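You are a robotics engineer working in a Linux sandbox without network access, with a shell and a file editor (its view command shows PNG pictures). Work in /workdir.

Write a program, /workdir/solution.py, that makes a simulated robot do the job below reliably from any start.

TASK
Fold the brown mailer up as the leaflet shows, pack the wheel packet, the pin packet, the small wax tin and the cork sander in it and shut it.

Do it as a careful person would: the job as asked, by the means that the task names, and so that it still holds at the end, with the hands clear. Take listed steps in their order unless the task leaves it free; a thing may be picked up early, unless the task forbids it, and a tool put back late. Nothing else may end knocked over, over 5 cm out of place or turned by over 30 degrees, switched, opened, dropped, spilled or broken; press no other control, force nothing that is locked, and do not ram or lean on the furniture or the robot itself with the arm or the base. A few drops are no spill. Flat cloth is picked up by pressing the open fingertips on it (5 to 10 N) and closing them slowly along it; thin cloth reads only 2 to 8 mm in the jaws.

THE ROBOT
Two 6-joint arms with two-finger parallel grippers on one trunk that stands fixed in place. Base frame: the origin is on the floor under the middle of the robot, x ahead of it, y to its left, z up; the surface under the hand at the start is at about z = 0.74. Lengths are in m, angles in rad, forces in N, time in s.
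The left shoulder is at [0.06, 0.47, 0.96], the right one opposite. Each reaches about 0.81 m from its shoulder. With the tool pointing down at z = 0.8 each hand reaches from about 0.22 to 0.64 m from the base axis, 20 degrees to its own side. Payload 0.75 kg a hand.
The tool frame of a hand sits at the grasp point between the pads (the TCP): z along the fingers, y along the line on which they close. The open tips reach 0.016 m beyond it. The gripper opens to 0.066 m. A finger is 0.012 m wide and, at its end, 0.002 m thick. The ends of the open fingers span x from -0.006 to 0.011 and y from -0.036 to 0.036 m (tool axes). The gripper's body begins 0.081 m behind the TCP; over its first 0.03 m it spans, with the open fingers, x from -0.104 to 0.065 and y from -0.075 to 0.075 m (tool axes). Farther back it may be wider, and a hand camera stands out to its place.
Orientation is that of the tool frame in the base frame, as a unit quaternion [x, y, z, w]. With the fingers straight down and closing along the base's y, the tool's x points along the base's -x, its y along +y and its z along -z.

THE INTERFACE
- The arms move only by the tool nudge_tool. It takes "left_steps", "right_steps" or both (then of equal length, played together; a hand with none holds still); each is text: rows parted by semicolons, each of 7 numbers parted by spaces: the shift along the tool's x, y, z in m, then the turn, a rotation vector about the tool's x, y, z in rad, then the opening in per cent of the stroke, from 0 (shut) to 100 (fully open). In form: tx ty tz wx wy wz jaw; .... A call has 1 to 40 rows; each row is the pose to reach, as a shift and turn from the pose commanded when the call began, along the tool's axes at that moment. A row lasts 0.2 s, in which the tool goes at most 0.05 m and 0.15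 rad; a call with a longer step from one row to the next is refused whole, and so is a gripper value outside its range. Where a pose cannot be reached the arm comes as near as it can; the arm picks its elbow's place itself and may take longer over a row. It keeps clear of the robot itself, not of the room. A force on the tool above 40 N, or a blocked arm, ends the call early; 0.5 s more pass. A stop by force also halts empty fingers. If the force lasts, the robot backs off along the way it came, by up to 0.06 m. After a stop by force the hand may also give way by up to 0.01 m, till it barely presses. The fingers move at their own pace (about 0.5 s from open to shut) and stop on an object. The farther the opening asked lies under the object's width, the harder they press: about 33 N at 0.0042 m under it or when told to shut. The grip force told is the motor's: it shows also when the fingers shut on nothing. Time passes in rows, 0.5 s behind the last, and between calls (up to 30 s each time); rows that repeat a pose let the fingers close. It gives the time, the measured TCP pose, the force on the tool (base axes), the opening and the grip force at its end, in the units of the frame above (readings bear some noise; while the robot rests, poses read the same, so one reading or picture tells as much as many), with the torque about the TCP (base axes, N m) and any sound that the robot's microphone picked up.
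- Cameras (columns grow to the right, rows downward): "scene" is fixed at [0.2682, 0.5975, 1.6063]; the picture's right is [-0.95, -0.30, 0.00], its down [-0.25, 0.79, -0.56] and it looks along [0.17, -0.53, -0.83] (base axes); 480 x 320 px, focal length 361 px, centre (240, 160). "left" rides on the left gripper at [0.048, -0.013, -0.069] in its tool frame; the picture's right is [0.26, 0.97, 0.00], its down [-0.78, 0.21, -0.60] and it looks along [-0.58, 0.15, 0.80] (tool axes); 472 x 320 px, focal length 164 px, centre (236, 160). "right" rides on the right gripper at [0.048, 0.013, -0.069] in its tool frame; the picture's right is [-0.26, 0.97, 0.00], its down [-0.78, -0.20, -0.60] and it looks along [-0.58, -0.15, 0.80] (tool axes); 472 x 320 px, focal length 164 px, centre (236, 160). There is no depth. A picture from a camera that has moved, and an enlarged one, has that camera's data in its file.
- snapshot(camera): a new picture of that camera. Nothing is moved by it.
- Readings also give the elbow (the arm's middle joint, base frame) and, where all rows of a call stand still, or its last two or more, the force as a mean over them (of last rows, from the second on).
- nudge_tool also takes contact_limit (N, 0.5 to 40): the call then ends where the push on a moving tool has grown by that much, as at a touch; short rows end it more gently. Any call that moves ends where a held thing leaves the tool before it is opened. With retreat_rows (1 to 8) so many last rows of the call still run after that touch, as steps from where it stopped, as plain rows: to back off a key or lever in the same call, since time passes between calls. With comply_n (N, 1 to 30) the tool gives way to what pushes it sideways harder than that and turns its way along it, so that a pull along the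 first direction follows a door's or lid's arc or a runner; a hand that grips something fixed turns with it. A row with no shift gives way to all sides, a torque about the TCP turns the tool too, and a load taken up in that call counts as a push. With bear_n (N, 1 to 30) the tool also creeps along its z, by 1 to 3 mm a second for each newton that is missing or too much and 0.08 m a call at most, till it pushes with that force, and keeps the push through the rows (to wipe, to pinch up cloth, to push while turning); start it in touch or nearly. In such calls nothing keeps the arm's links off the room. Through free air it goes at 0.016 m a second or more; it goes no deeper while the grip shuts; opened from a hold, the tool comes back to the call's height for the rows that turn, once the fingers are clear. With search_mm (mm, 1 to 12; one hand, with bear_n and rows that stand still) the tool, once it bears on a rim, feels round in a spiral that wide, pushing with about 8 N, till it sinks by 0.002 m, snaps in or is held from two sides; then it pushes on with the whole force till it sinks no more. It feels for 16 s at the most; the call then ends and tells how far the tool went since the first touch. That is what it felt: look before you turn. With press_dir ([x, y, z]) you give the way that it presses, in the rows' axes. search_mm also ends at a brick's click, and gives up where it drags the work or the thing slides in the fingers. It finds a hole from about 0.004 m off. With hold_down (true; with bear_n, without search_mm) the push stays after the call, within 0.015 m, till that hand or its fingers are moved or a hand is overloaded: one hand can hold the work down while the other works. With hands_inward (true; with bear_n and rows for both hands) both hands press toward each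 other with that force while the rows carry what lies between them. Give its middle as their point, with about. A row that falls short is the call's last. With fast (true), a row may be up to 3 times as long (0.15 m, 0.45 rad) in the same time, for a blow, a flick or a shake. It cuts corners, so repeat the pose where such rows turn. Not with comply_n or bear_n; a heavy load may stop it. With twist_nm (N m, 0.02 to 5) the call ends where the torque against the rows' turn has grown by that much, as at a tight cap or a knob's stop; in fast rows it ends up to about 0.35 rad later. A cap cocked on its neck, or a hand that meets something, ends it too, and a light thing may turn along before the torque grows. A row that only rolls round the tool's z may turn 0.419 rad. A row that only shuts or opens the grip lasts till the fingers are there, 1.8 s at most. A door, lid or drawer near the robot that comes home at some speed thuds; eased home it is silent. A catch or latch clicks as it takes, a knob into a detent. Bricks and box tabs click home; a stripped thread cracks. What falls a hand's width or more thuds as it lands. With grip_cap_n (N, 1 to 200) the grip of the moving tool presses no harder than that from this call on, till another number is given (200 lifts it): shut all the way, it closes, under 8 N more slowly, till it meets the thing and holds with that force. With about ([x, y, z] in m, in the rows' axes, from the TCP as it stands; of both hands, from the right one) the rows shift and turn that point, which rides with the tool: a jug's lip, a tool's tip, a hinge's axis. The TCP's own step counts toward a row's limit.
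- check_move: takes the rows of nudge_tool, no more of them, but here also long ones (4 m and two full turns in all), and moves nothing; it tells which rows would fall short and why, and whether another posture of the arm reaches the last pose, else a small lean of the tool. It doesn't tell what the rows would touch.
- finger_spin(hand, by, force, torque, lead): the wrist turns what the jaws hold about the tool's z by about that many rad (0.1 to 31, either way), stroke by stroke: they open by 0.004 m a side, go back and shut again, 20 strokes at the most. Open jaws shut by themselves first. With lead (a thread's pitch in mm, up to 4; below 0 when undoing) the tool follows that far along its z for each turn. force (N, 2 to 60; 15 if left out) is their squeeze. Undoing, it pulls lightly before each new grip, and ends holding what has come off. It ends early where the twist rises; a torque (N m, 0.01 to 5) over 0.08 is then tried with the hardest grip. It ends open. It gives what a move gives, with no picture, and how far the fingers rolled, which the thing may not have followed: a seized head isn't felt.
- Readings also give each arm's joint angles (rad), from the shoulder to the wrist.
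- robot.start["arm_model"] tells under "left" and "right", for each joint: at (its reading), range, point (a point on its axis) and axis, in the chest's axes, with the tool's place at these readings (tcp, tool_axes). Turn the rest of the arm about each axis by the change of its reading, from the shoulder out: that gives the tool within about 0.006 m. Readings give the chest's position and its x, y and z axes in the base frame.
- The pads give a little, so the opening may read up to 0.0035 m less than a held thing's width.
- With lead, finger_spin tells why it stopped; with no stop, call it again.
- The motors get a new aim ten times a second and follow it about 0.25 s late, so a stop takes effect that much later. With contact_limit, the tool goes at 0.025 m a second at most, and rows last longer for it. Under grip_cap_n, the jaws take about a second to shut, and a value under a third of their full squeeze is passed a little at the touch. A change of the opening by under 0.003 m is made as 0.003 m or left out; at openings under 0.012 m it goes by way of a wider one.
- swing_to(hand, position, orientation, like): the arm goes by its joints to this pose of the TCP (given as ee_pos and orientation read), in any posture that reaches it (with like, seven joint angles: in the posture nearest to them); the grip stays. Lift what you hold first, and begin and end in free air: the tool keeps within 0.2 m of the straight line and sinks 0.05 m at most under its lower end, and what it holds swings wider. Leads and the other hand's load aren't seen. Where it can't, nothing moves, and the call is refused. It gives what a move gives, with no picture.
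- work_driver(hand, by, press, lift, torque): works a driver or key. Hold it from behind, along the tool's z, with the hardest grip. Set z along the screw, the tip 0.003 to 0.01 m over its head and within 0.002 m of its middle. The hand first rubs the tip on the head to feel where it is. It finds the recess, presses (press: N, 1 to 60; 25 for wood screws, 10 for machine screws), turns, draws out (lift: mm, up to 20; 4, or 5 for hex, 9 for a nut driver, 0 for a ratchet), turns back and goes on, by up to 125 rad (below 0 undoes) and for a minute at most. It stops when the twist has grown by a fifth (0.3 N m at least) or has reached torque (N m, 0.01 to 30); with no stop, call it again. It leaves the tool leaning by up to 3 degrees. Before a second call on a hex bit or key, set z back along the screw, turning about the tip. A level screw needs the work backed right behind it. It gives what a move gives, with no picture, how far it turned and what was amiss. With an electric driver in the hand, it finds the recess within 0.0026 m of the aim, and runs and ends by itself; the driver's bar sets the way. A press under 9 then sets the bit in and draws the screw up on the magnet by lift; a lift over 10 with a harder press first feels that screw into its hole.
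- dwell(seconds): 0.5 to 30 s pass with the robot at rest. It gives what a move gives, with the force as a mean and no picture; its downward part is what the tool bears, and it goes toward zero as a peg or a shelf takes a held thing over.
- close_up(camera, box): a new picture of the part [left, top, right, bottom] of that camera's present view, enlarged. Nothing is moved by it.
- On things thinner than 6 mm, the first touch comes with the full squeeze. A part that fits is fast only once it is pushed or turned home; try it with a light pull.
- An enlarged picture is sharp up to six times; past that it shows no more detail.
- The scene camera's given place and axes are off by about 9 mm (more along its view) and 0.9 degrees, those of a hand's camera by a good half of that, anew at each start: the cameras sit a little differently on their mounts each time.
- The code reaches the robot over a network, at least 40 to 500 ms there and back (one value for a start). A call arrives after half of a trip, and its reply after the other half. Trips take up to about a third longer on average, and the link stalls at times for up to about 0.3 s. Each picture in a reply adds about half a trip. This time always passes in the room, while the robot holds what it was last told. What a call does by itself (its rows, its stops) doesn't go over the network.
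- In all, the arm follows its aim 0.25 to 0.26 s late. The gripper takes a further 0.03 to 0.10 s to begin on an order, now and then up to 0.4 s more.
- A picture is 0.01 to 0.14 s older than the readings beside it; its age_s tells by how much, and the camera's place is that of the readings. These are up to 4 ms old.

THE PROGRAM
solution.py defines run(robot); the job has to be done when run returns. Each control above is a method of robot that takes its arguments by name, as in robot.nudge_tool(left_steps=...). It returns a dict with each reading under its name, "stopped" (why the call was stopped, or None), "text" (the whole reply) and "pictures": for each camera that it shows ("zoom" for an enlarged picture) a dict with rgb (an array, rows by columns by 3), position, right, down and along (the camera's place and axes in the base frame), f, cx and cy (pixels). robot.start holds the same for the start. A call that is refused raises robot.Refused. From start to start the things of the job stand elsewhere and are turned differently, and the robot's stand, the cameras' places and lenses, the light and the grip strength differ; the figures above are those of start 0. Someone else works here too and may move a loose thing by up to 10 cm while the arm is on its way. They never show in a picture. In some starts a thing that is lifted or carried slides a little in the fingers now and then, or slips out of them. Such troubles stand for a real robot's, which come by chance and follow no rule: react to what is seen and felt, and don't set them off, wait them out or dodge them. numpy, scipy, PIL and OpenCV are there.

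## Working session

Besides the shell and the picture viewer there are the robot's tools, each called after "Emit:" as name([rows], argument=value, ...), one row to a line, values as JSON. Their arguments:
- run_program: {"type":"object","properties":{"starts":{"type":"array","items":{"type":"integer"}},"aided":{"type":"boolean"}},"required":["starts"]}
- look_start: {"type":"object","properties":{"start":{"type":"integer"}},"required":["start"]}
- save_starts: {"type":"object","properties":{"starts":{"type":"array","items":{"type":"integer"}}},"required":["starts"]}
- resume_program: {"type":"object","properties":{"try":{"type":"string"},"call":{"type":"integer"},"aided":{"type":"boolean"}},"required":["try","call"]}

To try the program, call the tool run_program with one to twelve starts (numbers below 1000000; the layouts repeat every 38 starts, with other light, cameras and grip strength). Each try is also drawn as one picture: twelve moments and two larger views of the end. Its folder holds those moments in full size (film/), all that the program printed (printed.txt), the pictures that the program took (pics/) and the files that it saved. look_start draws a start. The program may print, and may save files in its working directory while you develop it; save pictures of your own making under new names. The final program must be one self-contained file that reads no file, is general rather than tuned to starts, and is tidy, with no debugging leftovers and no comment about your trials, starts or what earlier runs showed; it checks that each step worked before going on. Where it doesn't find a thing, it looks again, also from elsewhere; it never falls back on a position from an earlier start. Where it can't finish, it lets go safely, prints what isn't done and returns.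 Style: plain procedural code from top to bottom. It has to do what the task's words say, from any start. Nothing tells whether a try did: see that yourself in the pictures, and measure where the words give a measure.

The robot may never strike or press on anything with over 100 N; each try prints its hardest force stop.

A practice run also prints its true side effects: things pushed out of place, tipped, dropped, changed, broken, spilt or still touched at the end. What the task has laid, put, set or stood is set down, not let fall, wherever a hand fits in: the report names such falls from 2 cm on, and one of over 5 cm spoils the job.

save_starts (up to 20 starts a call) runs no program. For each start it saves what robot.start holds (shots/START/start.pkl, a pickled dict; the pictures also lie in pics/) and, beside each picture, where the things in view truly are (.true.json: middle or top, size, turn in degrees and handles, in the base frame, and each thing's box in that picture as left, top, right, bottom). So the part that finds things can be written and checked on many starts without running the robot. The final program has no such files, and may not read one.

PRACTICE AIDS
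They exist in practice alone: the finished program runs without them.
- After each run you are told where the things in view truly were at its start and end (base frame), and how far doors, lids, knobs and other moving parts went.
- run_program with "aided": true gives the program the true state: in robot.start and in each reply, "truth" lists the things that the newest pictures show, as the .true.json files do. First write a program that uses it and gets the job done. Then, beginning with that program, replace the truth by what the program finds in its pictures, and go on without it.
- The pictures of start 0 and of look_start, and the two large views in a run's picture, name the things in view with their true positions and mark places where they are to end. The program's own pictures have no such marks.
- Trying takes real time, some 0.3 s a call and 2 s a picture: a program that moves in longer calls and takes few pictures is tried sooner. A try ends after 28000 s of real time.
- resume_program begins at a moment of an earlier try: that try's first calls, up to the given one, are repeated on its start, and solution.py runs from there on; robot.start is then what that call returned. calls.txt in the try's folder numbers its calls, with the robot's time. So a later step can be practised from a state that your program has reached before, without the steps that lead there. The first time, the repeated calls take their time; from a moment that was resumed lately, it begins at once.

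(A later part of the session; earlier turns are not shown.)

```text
truly, parts that move: brown mailer right outer wall turns from 90 (shut) to 0 (open) degrees: -0 at the start, -3.8 to 90.4 on the way, 89.5 at the end; brown mailer right inner wall turns from 90 (shut) to 0 (open) degrees: 0 at the start, 0 to 110.5 on the way, 85.4 at the end; brown mailer right wall top turns from 90 (shut) to 0 (open) degrees: 0 at the start, -0.5 to 98.5 on the way, 93.9 at the end; brown mailer right back ear turns from 90 (shut) to 0 (open) degrees: 0 at the start, -24.3 to 154.7 on the way, 89.5 at the end; brown mailer right front ear turns from 90 (shut) to 0 (open) degrees: -0 at the start, -55.2 to 122.9 on the way, 89.5 at the end; brown mailer back wall turns from 90 (shut) to 0 (open) degrees: -0 at the start, -0.1 to 154.2 on the way, 91 at the end; brown mailer front wall turns from 90 (shut) to 0 (open) degrees: 0 at the start, 0 to 155.5 on the way, 89.3 at the end; brown mailer right lid wing turns from 90 (shut) to 0 (open) degrees: 0 at the start, 0 to 157.1 on the way, 90.2 at the end
The mailer is folded, packed and shut.

start 1043: the program ran to its end; ended at 2454 s after 1176 calls; force stops 0; side effects: none; picture: runs/092_start1043/film.png
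truly, at the start (base frame, m): brown mailer middle [0.288, 0.194, 0.741], turned -106.0 degrees; wheel packet middle [0.457, -0.198, 0.765], turned -80.0 degrees; brown mailer inside top [0.292, 0.193, 0.743], turned -106.0 degrees; pin packet middle [0.387, -0.215, 0.765], turned -67.0 degrees; small wax tin middle [0.432, -0.107, 0.765], turned -164.0 degrees; cork sander middle [0.363, -0.127, 0.765], turned -86.0 degrees; goods board middle [0.412, -0.161, 0.748], turned -164.0 degrees; brown mailer back wall middle [0.371, 0.171, 0.741], turned to -0.0 degrees (shut 90.0, open 0.0); brown mailer right back ear middle [0.338, 0.06, 0.741], turned to 0.0 degrees (shut 90.0, open 0.0); brown mailer right outer wall middle [0.255, 0.076, 0.741], turned to -0.0 degrees (shut 90.0, open 0.0); brown mailer right wall top middle [0.246, 0.045, 0.741], turned to 0.0 degrees (shut 90.0, open 0.0); brown mailer lid middle [0.451, 0.148, 0.741], turned to -0.0 degrees (shut 90.0, open 0.0); brown mailer front wall middle [0.206, 0.217, 0.741], turned to 0.0 degrees (shut 90.0, open 0.0); brown mailer right lid wing middle [0.424, 0.048, 0.741], turned to 0.0 degrees (shut 90.0, open 0.0); brown mailer right inner wall middle [0.237, 0.014, 0.741], turned to 0.0 degrees (shut 90.0, open 0.0); brown mailer left back ear middle [0.401, 0.281, 0.741], turned to 0.0 degrees (shut 90.0, open 0.0)
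truly, at the end (base frame, m): goods board middle [0.412, -0.161, 0.748], turned -164.0 degrees; brown mailer left wall top middle [0.4, 0.322, 0.799], turned to 92.5 degrees (shut 90.0, open 0.0); brown mailer left outer wall middle [0.4, 0.325, 0.771], turned to 89.5 degrees (shut 90.0, open 0.0); brown mailer left inner wall middle [0.401, 0.318, 0.771], turned to 86.8 degrees (shut 90.0, open 0.0); brown mailer lid middle [0.411, 0.232, 0.797], turned to 91.4 degrees (shut 90.0, open 0.0); brown mailer front wall middle [0.354, 0.226, 0.77], turned to 89.3 degrees (shut 90.0, open 0.0); brown mailer tuck flap middle [0.357, 0.226, 0.769], turned to 88.1 degrees (shut 90.0, open 0.0); brown mailer back wall middle [0.466, 0.239, 0.771], turned to 91.0 degrees (shut 90.0, open 0.0)
truly, parts that move: brown mailer back wall turns from 90 (shut) to 0 (open) degrees: -0 at the start, -0.1 to 154.6 on the way, 91 at the end; brown mailer right back ear turns from 90 (shut) to 0 (open) degrees: 0 at the start, -24.9 to 153.3 on the way, 89.5 at the end; brown mailer right outer wall turns from 90 (shut) to 0 (open) degrees: -0 at the start, -3.2 to 90.4 on the way, 89.5 at the end; brown mailer right wall top turns from 90 (shut) to 0 (open) degrees: 0 at the start, -0.6 to 99.3 on the way, 93.8 at the end; brown mailer lid turns from 90 (shut) to 0 (open) degrees: -0 at the start, -9.7 to 91.5 on the way, 91.4 at the end; brown mailer front wall turns from 90 (shut) to 0 (open) degrees: 0 at the start, 0 to 155.7 on the way, 89.3 at the end; brown mailer right lid wing turns from 90 (shut) to 0 (open) degrees: 0 at the start, 0 to 154.4 on the way, 89.6 at the end; brown mailer right inner wall turns from 90 (shut) to 0 (open) degrees: 0 at the start, 0 to 110.7 on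 the way, 85.5 at the end
The mailer is folded, packed and shut.

start 1044: the program ran to its end; ended at 2385 s after 1127 calls; force stops 0; side effects: none; picture: runs/092_start1044/film.png
truly, at the start (base frame, m): brown mailer middle [0.321, 0.231, 0.741], turned -85.0 degrees; wheel packet middle [0.478, -0.147, 0.765], turned -35.0 degrees; brown mailer inside top [0.325, 0.231, 0.743], turned -85.0 degrees; pin packet middle [0.441, -0.209, 0.765], turned -22.0 degrees; small wax tin middle [0.396, -0.101, 0.765], turned -119.0 degrees; cork sander middle [0.361, -0.164, 0.765], turned -41.0 degrees; goods board middle [0.419, -0.153, 0.748], turned -119.0 degrees; brown mailer right outer wall middle [0.331, 0.109, 0.741], turned to -0.0 degrees (shut 90.0, open 0.0); brown mailer right wall top middle [0.334, 0.077, 0.741], turned to 0.0 degrees (shut 90.0, open 0.0); brown mailer right front ear middle [0.247, 0.11, 0.741], turned to -0.0 degrees (shut 90.0, open 0.0); brown mailer right back ear middle [0.415, 0.124, 0.741], turned to 0.0 degrees (shut 90.0, open 0.0); brown mailer right inner wall middle [0.337, 0.045, 0.741], turned to 0.0 degrees (shut 90.0, open 0.0); brown mailer front wall middle [0.236, 0.224, 0.741], turned to 0.0 degrees (shut 90.0, open 0.0); brown mailer back wall middle [0.407, 0.238, 0.741], turned to -0.0 degrees (shut 90.0, open 0.0); brown mailer right lid wing middle [0.5, 0.142, 0.741], turned to 0.0 degrees (shut 90.0, open 0.0); brown mailer lid middle [0.49, 0.245, 0.741], turned to -0.0 degrees (shut 90.0, open 0.0)
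truly, at the end (base frame, m): goods board middle [0.419, -0.153, 0.748], turned -119.0 degrees; brown mailer left wall top middle [0.402, 0.316, 0.799], turned to 92.7 degrees (shut 90.0, open 0.0); brown mailer left outer wall middle [0.401, 0.319, 0.771], turned to 89.5 degrees (shut 90.0, open 0.0); brown mailer left inner wall middle [0.402, 0.312, 0.771], turned to 86.6 degrees (shut 90.0, open 0.0); brown mailer lid middle [0.411, 0.226, 0.797], turned to 91.5 degrees (shut 90.0, open 0.0); brown mailer front wall middle [0.354, 0.221, 0.77], turned to 89.3 degrees (shut 90.0, open 0.0); brown mailer tuck flap middle [0.357, 0.221, 0.769], turned to 88.1 degrees (shut 90.0, open 0.0); brown mailer back wall middle [0.467, 0.232, 0.771], turned to 91.0 degrees (shut 90.0, open 0.0)
truly, parts that move: brown mailer right outer wall turns from 90 (shut) to 0 (open) degrees: -0 at the start, -2.8 to 90.4 on the way, 89.5 at the end; brown mailer right wall top turns from 90 (shut) to 0 (open) degrees: 0 at the start, -0.6 to 98.3 on the way, 94.5 at the end; brown mailer right front ear turns from 90 (shut) to 0 (open) degrees: -0 at the start, -56.4 to 117.7 on the way, 89.5 at the end; brown mailer right back ear turns from 90 (shut) to 0 (open) degrees: 0 at the start, -24.6 to 155.5 on the way, 89.5 at the end; brown mailer right inner wall turns from 90 (shut) to 0 (open) degrees: 0 at the start, -0.2 to 112.4 on the way, 84.8 at the end; brown mailer front wall turns from 90 (shut) to 0 (open) degrees: 0 at the start, -0.2 to 155.9 on the way, 89.3 at the end; brown mailer back wall turns from 90 (shut) to 0 (open) degrees: -0 at the start, -0.2 to 154.5 on the way, 91 at the end; brown mailer right lid wing turns from 90 (shut) to 0 (open) degrees: 0 at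 the start, 0 to 156.6 on the way, 90.6 at the end
The mailer is folded, packed and shut.

start 1045: the program ran to its end; ended at 2108 s after 1140 calls; force stops 0; side effects: none; picture: runs/092_start1045/film.png
truly, at the start (base frame, m): brown mailer middle [0.332, 0.237, 0.741], turned -80.0 degrees; wheel packet middle [0.334, -0.148, 0.765], turned 161.0 degrees; brown mailer inside top [0.336, 0.238, 0.743], turned -80.0 degrees; pin packet middle [0.353, -0.078, 0.765], turned 174.0 degrees; small wax tin middle [0.426, -0.17, 0.765], turned 77.0 degrees; cork sander middle [0.443, -0.1, 0.765], turned 155.0 degrees; goods board middle [0.389, -0.126, 0.748], turned 77.0 degrees; brown mailer right outer wall middle [0.354, 0.116, 0.741], turned to -0.0 degrees (shut 90.0, open 0.0); brown mailer right front ear middle [0.269, 0.109, 0.741], turned to -0.0 degrees (shut 90.0, open 0.0); brown mailer right inner wall middle [0.365, 0.053, 0.741], turned to 0.0 degrees (shut 90.0, open 0.0); brown mailer front wall middle [0.249, 0.222, 0.741], turned to 0.0 degrees (shut 90.0, open 0.0); brown mailer right wall top middle [0.359, 0.085, 0.741], turned to 0.0 degrees (shut 90.0, open 0.0); brown mailer right back ear middle [0.435, 0.139, 0.741], turned to 0.0 degrees (shut 90.0, open 0.0); brown mailer back wall middle [0.417, 0.252, 0.741], turned to -0.0 degrees (shut 90.0, open 0.0); brown mailer left front ear middle [0.23, 0.336, 0.741], turned to -0.0 degrees (shut 90.0, open 0.0); brown mailer left outer wall middle [0.311, 0.358, 0.741], turned to -0.0 degrees (shut 90.0, open 0.0)
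truly, at the end (base frame, m): goods board middle [0.389, -0.126, 0.748], turned 77.0 degrees; brown mailer left wall top middle [0.404, 0.316, 0.8], turned to 88.7 degrees (shut 90.0, open 0.0); brown mailer left inner wall middle [0.405, 0.312, 0.771], turned to 90.6 degrees (shut 90.0, open 0.0); brown mailer lid middle [0.412, 0.226, 0.797], turned to 91.4 degrees (shut 90.0, open 0.0); brown mailer front wall middle [0.355, 0.222, 0.77], turned to 89.3 degrees (shut 90.0, open 0.0); brown mailer tuck flap middle [0.358, 0.222, 0.769], turned to 88.1 degrees (shut 90.0, open 0.0); brown mailer back wall middle [0.467, 0.231, 0.771], turned to 91.0 degrees (shut 90.0, open 0.0)
truly, parts that move: brown mailer right outer wall turns from 90 (shut) to 0 (open) degrees: -0 at the start, -3.2 to 90.4 on the way, 89.5 at the end; brown mailer right front ear turns from 90 (shut) to 0 (open) degrees: -0 at the start, -58.2 to 117.1 on the way, 89.5 at the end; brown mailer right inner wall turns from 90 (shut) to 0 (open) degrees: 0 at the start, 0 to 109.1 on the way, 91.9 at the end; brown mailer front wall turns from 90 (shut) to 0 (open) degrees: 0 at the start, -0.6 to 156.6 on the way, 89.3 at the end; brown mailer right wall top turns from 90 (shut) to 0 (open) degrees: 0 at the start, -0.5 to 98.4 on the way, 87.3 at the end; brown mailer right back ear turns from 90 (shut) to 0 (open) degrees: 0 at the start, -21.4 to 162.5 on the way, 89.5 at the end; brown mailer back wall turns from 90 (shut) to 0 (open) degrees: -0 at the start, -0 to 153.5 on the way, 91 at the end; brown mailer left front ear turns from 90 (shut) to 0 (open) degrees: -0 at the start, -57.2 to 147.5 on the way, 89.5 at the end
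The mailer is folded, packed and shut.

start 1046: the program ran to its end; ended at 2447 s after 1176 calls; force stops 0; side effects: none; picture: runs/092_start1046/film.png
truly, at the start (base frame, m): brown mailer middle [0.307, 0.186, 0.741], turned -121.0 degrees; wheel packet middle [0.339, -0.192, 0.765], turned 122.0 degrees; brown mailer inside top [0.31, 0.184, 0.743], turned -121.0 degrees; pin packet middle [0.397, -0.149, 0.765], turned 135.0 degrees; small wax tin middle [0.397, -0.266, 0.765], turned 38.0 degrees; cork sander middle [0.453, -0.222, 0.765], turned 116.0 degrees; goods board middle [0.395, -0.209, 0.748], turned 38.0 degrees; brown mailer right outer wall middle [0.244, 0.08, 0.741], turned to -0.0 degrees (shut 90.0, open 0.0); brown mailer right wall top middle [0.228, 0.052, 0.741], turned to 0.0 degrees (shut 90.0, open 0.0); brown mailer right back ear middle [0.321, 0.044, 0.741], turned to 0.0 degrees (shut 90.0, open 0.0); brown mailer right inner wall middle [0.212, 0.025, 0.741], turned to 0.0 degrees (shut 90.0, open 0.0); brown mailer right front ear middle [0.176, 0.13, 0.741], turned to -0.0 degrees (shut 90.0, open 0.0); brown mailer back wall middle [0.38, 0.142, 0.741], turned to -0.0 degrees (shut 90.0, open 0.0); brown mailer front wall middle [0.233, 0.229, 0.741], turned to 0.0 degrees (shut 90.0, open 0.0); brown mailer right lid wing middle [0.401, 0.01, 0.741], turned to 0.0 degrees (shut 90.0, open 0.0); brown mailer lid middle [0.453, 0.1, 0.741], turned to -0.0 degrees (shut 90.0, open 0.0)
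truly, at the end (base frame, m): goods board middle [0.395, -0.209, 0.748], turned 38.0 degrees; brown mailer left wall top middle [0.4, 0.315, 0.799], turned to 92.3 degrees (shut 90.0, open 0.0); brown mailer left outer wall middle [0.4, 0.319, 0.771], turned to 89.5 degrees (shut 90.0, open 0.0); brown mailer left inner wall middle [0.401, 0.311, 0.771], turned to 87.0 degrees (shut 90.0, open 0.0); brown mailer left lid wing middle [0.402, 0.307, 0.776], turned to 90.4 degrees (shut 90.0, open 0.0); brown mailer lid middle [0.413, 0.226, 0.797], turned to 91.5 degrees (shut 90.0, open 0.0); brown mailer front wall middle [0.356, 0.218, 0.77], turned to 89.3 degrees (shut 90.0, open 0.0); brown mailer back wall middle [0.468, 0.233, 0.771], turned to 91.0 degrees (shut 90.0, open 0.0)
truly, parts that move: brown mailer right outer wall turns from 90 (shut) to 0 (open) degrees: -0 at the start, -3.8 to 90.4 on the way, 89.6 at the end; brown mailer right wall top turns from 90 (shut) to 0 (open) degrees: 0 at the start, -0.4 to 99.3 on the way, 94.8 at the end; brown mailer right back ear turns from 90 (shut) to 0 (open) degrees: 0 at the start, -23.5 to 155 on the way, 89.5 at the end; brown mailer right inner wall turns from 90 (shut) to 0 (open) degrees: 0 at the start, 0 to 110.1 on the way, 84.5 at the end; brown mailer right front ear turns from 90 (shut) to 0 (open) degrees: -0 at the start, -56 to 116.5 on the way, 89.5 at the end; brown mailer back wall turns from 90 (shut) to 0 (open) degrees: -0 at the start, -0 to 154.1 on the way, 91 at the end; brown mailer front wall turns from 90 (shut) to 0 (open) degrees: 0 at the start, 0 to 155.8 on the way, 89.3 at the end; brown mailer right lid wing turns from 90 (shut) to 0 (open) degrees: 0 at the start, 0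 to 157 on the way, 89.8 at the end
The mailer is folded, packed and shut.

start 1047: the program ran to its end; ended at 2172 s after 1160 calls; force stops 0; side effects: none; picture: runs/092_start1047/film.png
truly, at the start (base frame, m): brown mailer middle [0.399, 0.163, 0.741], turned -70.0 degrees; wheel packet middle [0.419, -0.241, 0.765], turned -84.0 degrees; brown mailer inside top [0.403, 0.165, 0.743], turned -70.0 degrees; pin packet middle [0.349, -0.254, 0.765], turned -71.0 degrees; small wax tin middle [0.4, -0.149, 0.765], turned -168.0 degrees; cork sander middle [0.33, -0.164, 0.765], turned -90.0 degrees; brown mailer front wall middle [0.319, 0.135, 0.741], turned to 0.0 degrees (shut 90.0, open 0.0); brown mailer right front ear middle [0.359, 0.027, 0.741], turned to -0.0 degrees (shut 90.0, open 0.0); brown mailer right outer wall middle [0.441, 0.048, 0.741], turned to -0.0 degrees (shut 90.0, open 0.0); brown mailer right wall top middle [0.452, 0.018, 0.741], turned to 0.0 degrees (shut 90.0, open 0.0); brown mailer left front ear middle [0.281, 0.243, 0.741], turned to -0.0 degrees (shut 90.0, open 0.0); goods board middle [0.376, -0.201, 0.748], turned -168.0 degrees; brown mailer right inner wall middle [0.462, -0.012, 0.741], turned to 0.0 degrees (shut 90.0, open 0.0); brown mailer back wall middle [0.48, 0.193, 0.741], turned to -0.0 degrees (shut 90.0, open 0.0); brown mailer left outer wall middle [0.358, 0.279, 0.741], turned to -0.0 degrees (shut 90.0, open 0.0); brown mailer right back ear middle [0.517, 0.084, 0.741], turned to 0.0 degrees (shut 90.0, open 0.0)
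truly, at the end (base frame, m): goods board middle [0.376, -0.201, 0.748], turned -168.0 degrees; brown mailer left wall top middle [0.389, 0.329, 0.799], turned to 92.6 degrees (shut 90.0, open 0.0); brown mailer left outer wall middle [0.389, 0.332, 0.771], turned to 89.5 degrees (shut 90.0, open 0.0); brown mailer left lid wing middle [0.391, 0.321, 0.776], turned to 89.9 degrees (shut 90.0, open 0.0); brown mailer lid middle [0.401, 0.239, 0.797], turned to 91.4 degrees (shut 90.0, open 0.0); brown mailer front wall middle [0.344, 0.232, 0.77], turned to 89.3 degrees (shut 90.0, open 0.0); brown mailer back wall middle [0.456, 0.246, 0.771], turned to 91.0 degrees (shut 90.0, open 0.0)
truly, parts that move: brown mailer front wall turns from 90 (shut) to 0 (open) degrees: 0 at the start, 0 to 155.4 on the way, 89.3 at the end; brown mailer right front ear turns from 90 (shut) to 0 (open) degrees: -0 at the start, -54.9 to 120.3 on the way, 89.5 at the end; brown mailer right outer wall turns from 90 (shut) to 0 (open) degrees: -0 at the start, -2 to 90.4 on the way, 89.5 at the end; brown mailer right wall top turns from 90 (shut) to 0 (open) degrees: 0 at the start, -0.5 to 98.5 on the way, 94.2 at the end; brown mailer left front ear turns from 90 (shut) to 0 (open) degrees: -0 at the start, -56.1 to 146.7 on the way, 89.5 at the end; brown mailer right inner wall turns from 90 (shut) to 0 (open) degrees: 0 at the start, -0.1 to 110.1 on the way, 85.1 at the end; brown mailer back wall turns from 90 (shut) to 0 (open) degrees: -0 at the start, -0.1 to 154.4 on the way, 91 at the end; brown mailer left outer wall turns from 90 (shut) to 0 (open) degrees: -0 at the start, -0.2 to 90.4 on the way, 89.5 at the end
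The mailer is folded, packed and shut.
```

```bash
cd /workdir && md5sum solution.py dev/final_092.py && wc solution.py && python3 dev/ends.py 92 && ls runs | tail -15
```

```text
ccc4fc63bd1ee7e05c777f04b7bba06a  solution.py
ccc4fc63bd1ee7e05c777f04b7bba06a  dev/final_092.py
 1736 11111 76207 solution.py
090_start1034
090_start1035
091_start1035
092_start1036
092_start1037
092_start1038
092_start1039
092_start1040
092_start1041
092_start1042
092_start1043
092_start1044
092_start1045
092_start1046
092_start1047
```

```bash
cd /workdir && ls runs/092_start1040 && cat runs/092_start1040/printed.txt | head -50 && wc -l runs/092_start1040/calls.txt && grep -n -i -E "stop|force" runs/092_start1040/calls.txt | cut -c1-300 | head -20
```

```text
calls.txt
film
film.png
pics
printed.txt
solution.py
Trouble: stopped in row 3 (left hand): the force on the tool passed its limit at 43 N (the readings are from after the stop); the commanded pose is now the measured one
The mailer is folded, packed and shut.
1199 runs/092_start1040/calls.txt
```

View /tmp/v.png

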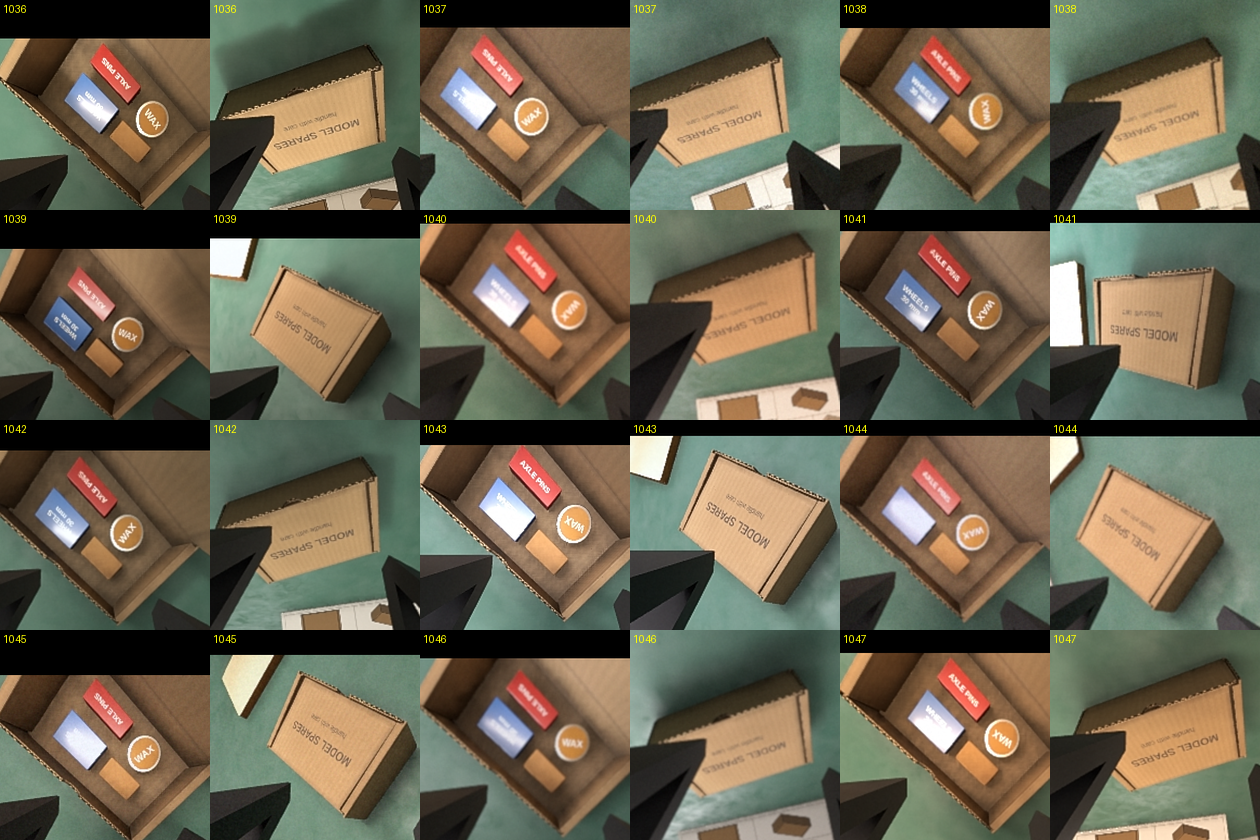

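```bash
cd /workdir && head -20 runs/092_start1040/calls.txt | cut -c1-200; ls runs/092_start1040/pics | head; ls runs/092_start1040/pics | wc -l
```

```text
1 1.2 s dwell
2 2.2 s swing_to
3 3.2 s swing_to
4 5.6 s nudge_tool
5 10.8 s nudge_tool
6 12.1 s dwell
7 12.4 s snapshot
8 17.6 s nudge_tool
9 20.6 s nudge_tool
10 21.9 s dwell
11 22.2 s snapshot
12 27.9 s nudge_tool
13 29.2 s dwell
14 29.4 s snapshot
15 44.1 s nudge_tool
16 45.2 s nudge_tool
17 46.5 s dwell
18 46.8 s snapshot
19 52.6 s nudge_tool
20 53.9 s dwell
000_left.json
000_left.png
000_right.json
000_right.png
000_scene.json
000_scene.png
009_left.json
009_left.png
014_left.json
014_left.png
376
```

```bash
cd /workdir && cat dev/seq.py | head -40; grep -n "Trouble" solution.py; awk '{print NF}' runs/092_start1040/calls.txt | sort | uniq -c; awk 'NF>4' runs/092_start1040/calls.txt | head -20 | cut -c1-200; ls runs/092_start1040/film
```

```text
"""seq.py RUN: order of the program's pictures while packing: R/L runs, lower case when taken close over a thing"""
import sys,glob,json,re,numpy as np,itertools
for d in sorted(glob.glob('/workdir/runs/%03d_start*'%int(sys.argv[1]))):
    n=lambda f:int(re.search(r'(\d+)_\w+\.json',f)[1])
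    P=sorted([f for f in glob.glob(d+'/pics/*.json') if 'scene' not in f and 'true' not in f and n(f)>100],key=n)
    R=[n(f) for f in P if 'right' in f]; s=''
    for f in P:
        if R[0]<=n(f)<=R[-1]+45:
            c='R' if 'right' in f else 'L'; s+=c.lower() if json.load(open(f))['position'][2]<0.915 else c
    print(d.split('start')[1],R[0],R[-1],' '.join(k+str(len(list(g))) for k,g in itertools.groupby(s)),'|',open(d+'/printed.txt').read().strip().replace('\n',' / ').replace('The mailer is folded, packed and shut.','done'))
19:class Trouble(Exception):
137:        raise Trouble('%s was refused: %s' % (name, refusal))
212:        raise Trouble('the %s arm cannot reach %s' % (h, np.round(points[-1][0], 3)))
250:                raise Trouble(reply['stopped'] or 'a move of the %s arm fell short' % h)
300:    raise Trouble('the %s hand felt nothing where the mailer should be' % h)
743:        raise Trouble('the %s arm cannot reach %s' % (h, np.round(P, 3)))
864:    raise Trouble('the flat mailer was not found')
927:    raise Trouble('the mailer was not found again')
968:        raise Trouble('the fingers missed the card')
974:        raise Trouble('the card slipped from the fingers')
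993:        raise Trouble('the mailer slipped from the fingers')
1037:    raise Trouble('the blank would not slide into place')
1145:    raise Trouble('the %s wall would not stand' % wall)
1187:    raise Trouble('the ears would not stay in')
1217:    raise Trouble('the outer wall would not rise')
1318:        raise Trouble('the tabs would not click home')
1342:    raise Trouble('the mailer would not slide into place')
1404:    raise Trouble('the %s was not found' % name)
1520:    raise Trouble('the %s would not go in' % name)
1574:    raise Trouble('a wing would not stay in')
1597:    raise Trouble('the flap would not stay bent')
1665:    raise Trouble('the lid would not stay shut')
1682:            except Trouble as trouble:
1718:        except Trouble as trouble:
1719:            print('Trouble:', trouble)
1729:    except Trouble as trouble:
   1199 4
00_0s.png
01_66s.png
02_128s.png
03_217s.png
04_343s.png
05_530s.png
06_873s.png
07_1077s.png
08_1331s.png
09_1639s.png
10_2016s.png
11_2446s.png
```

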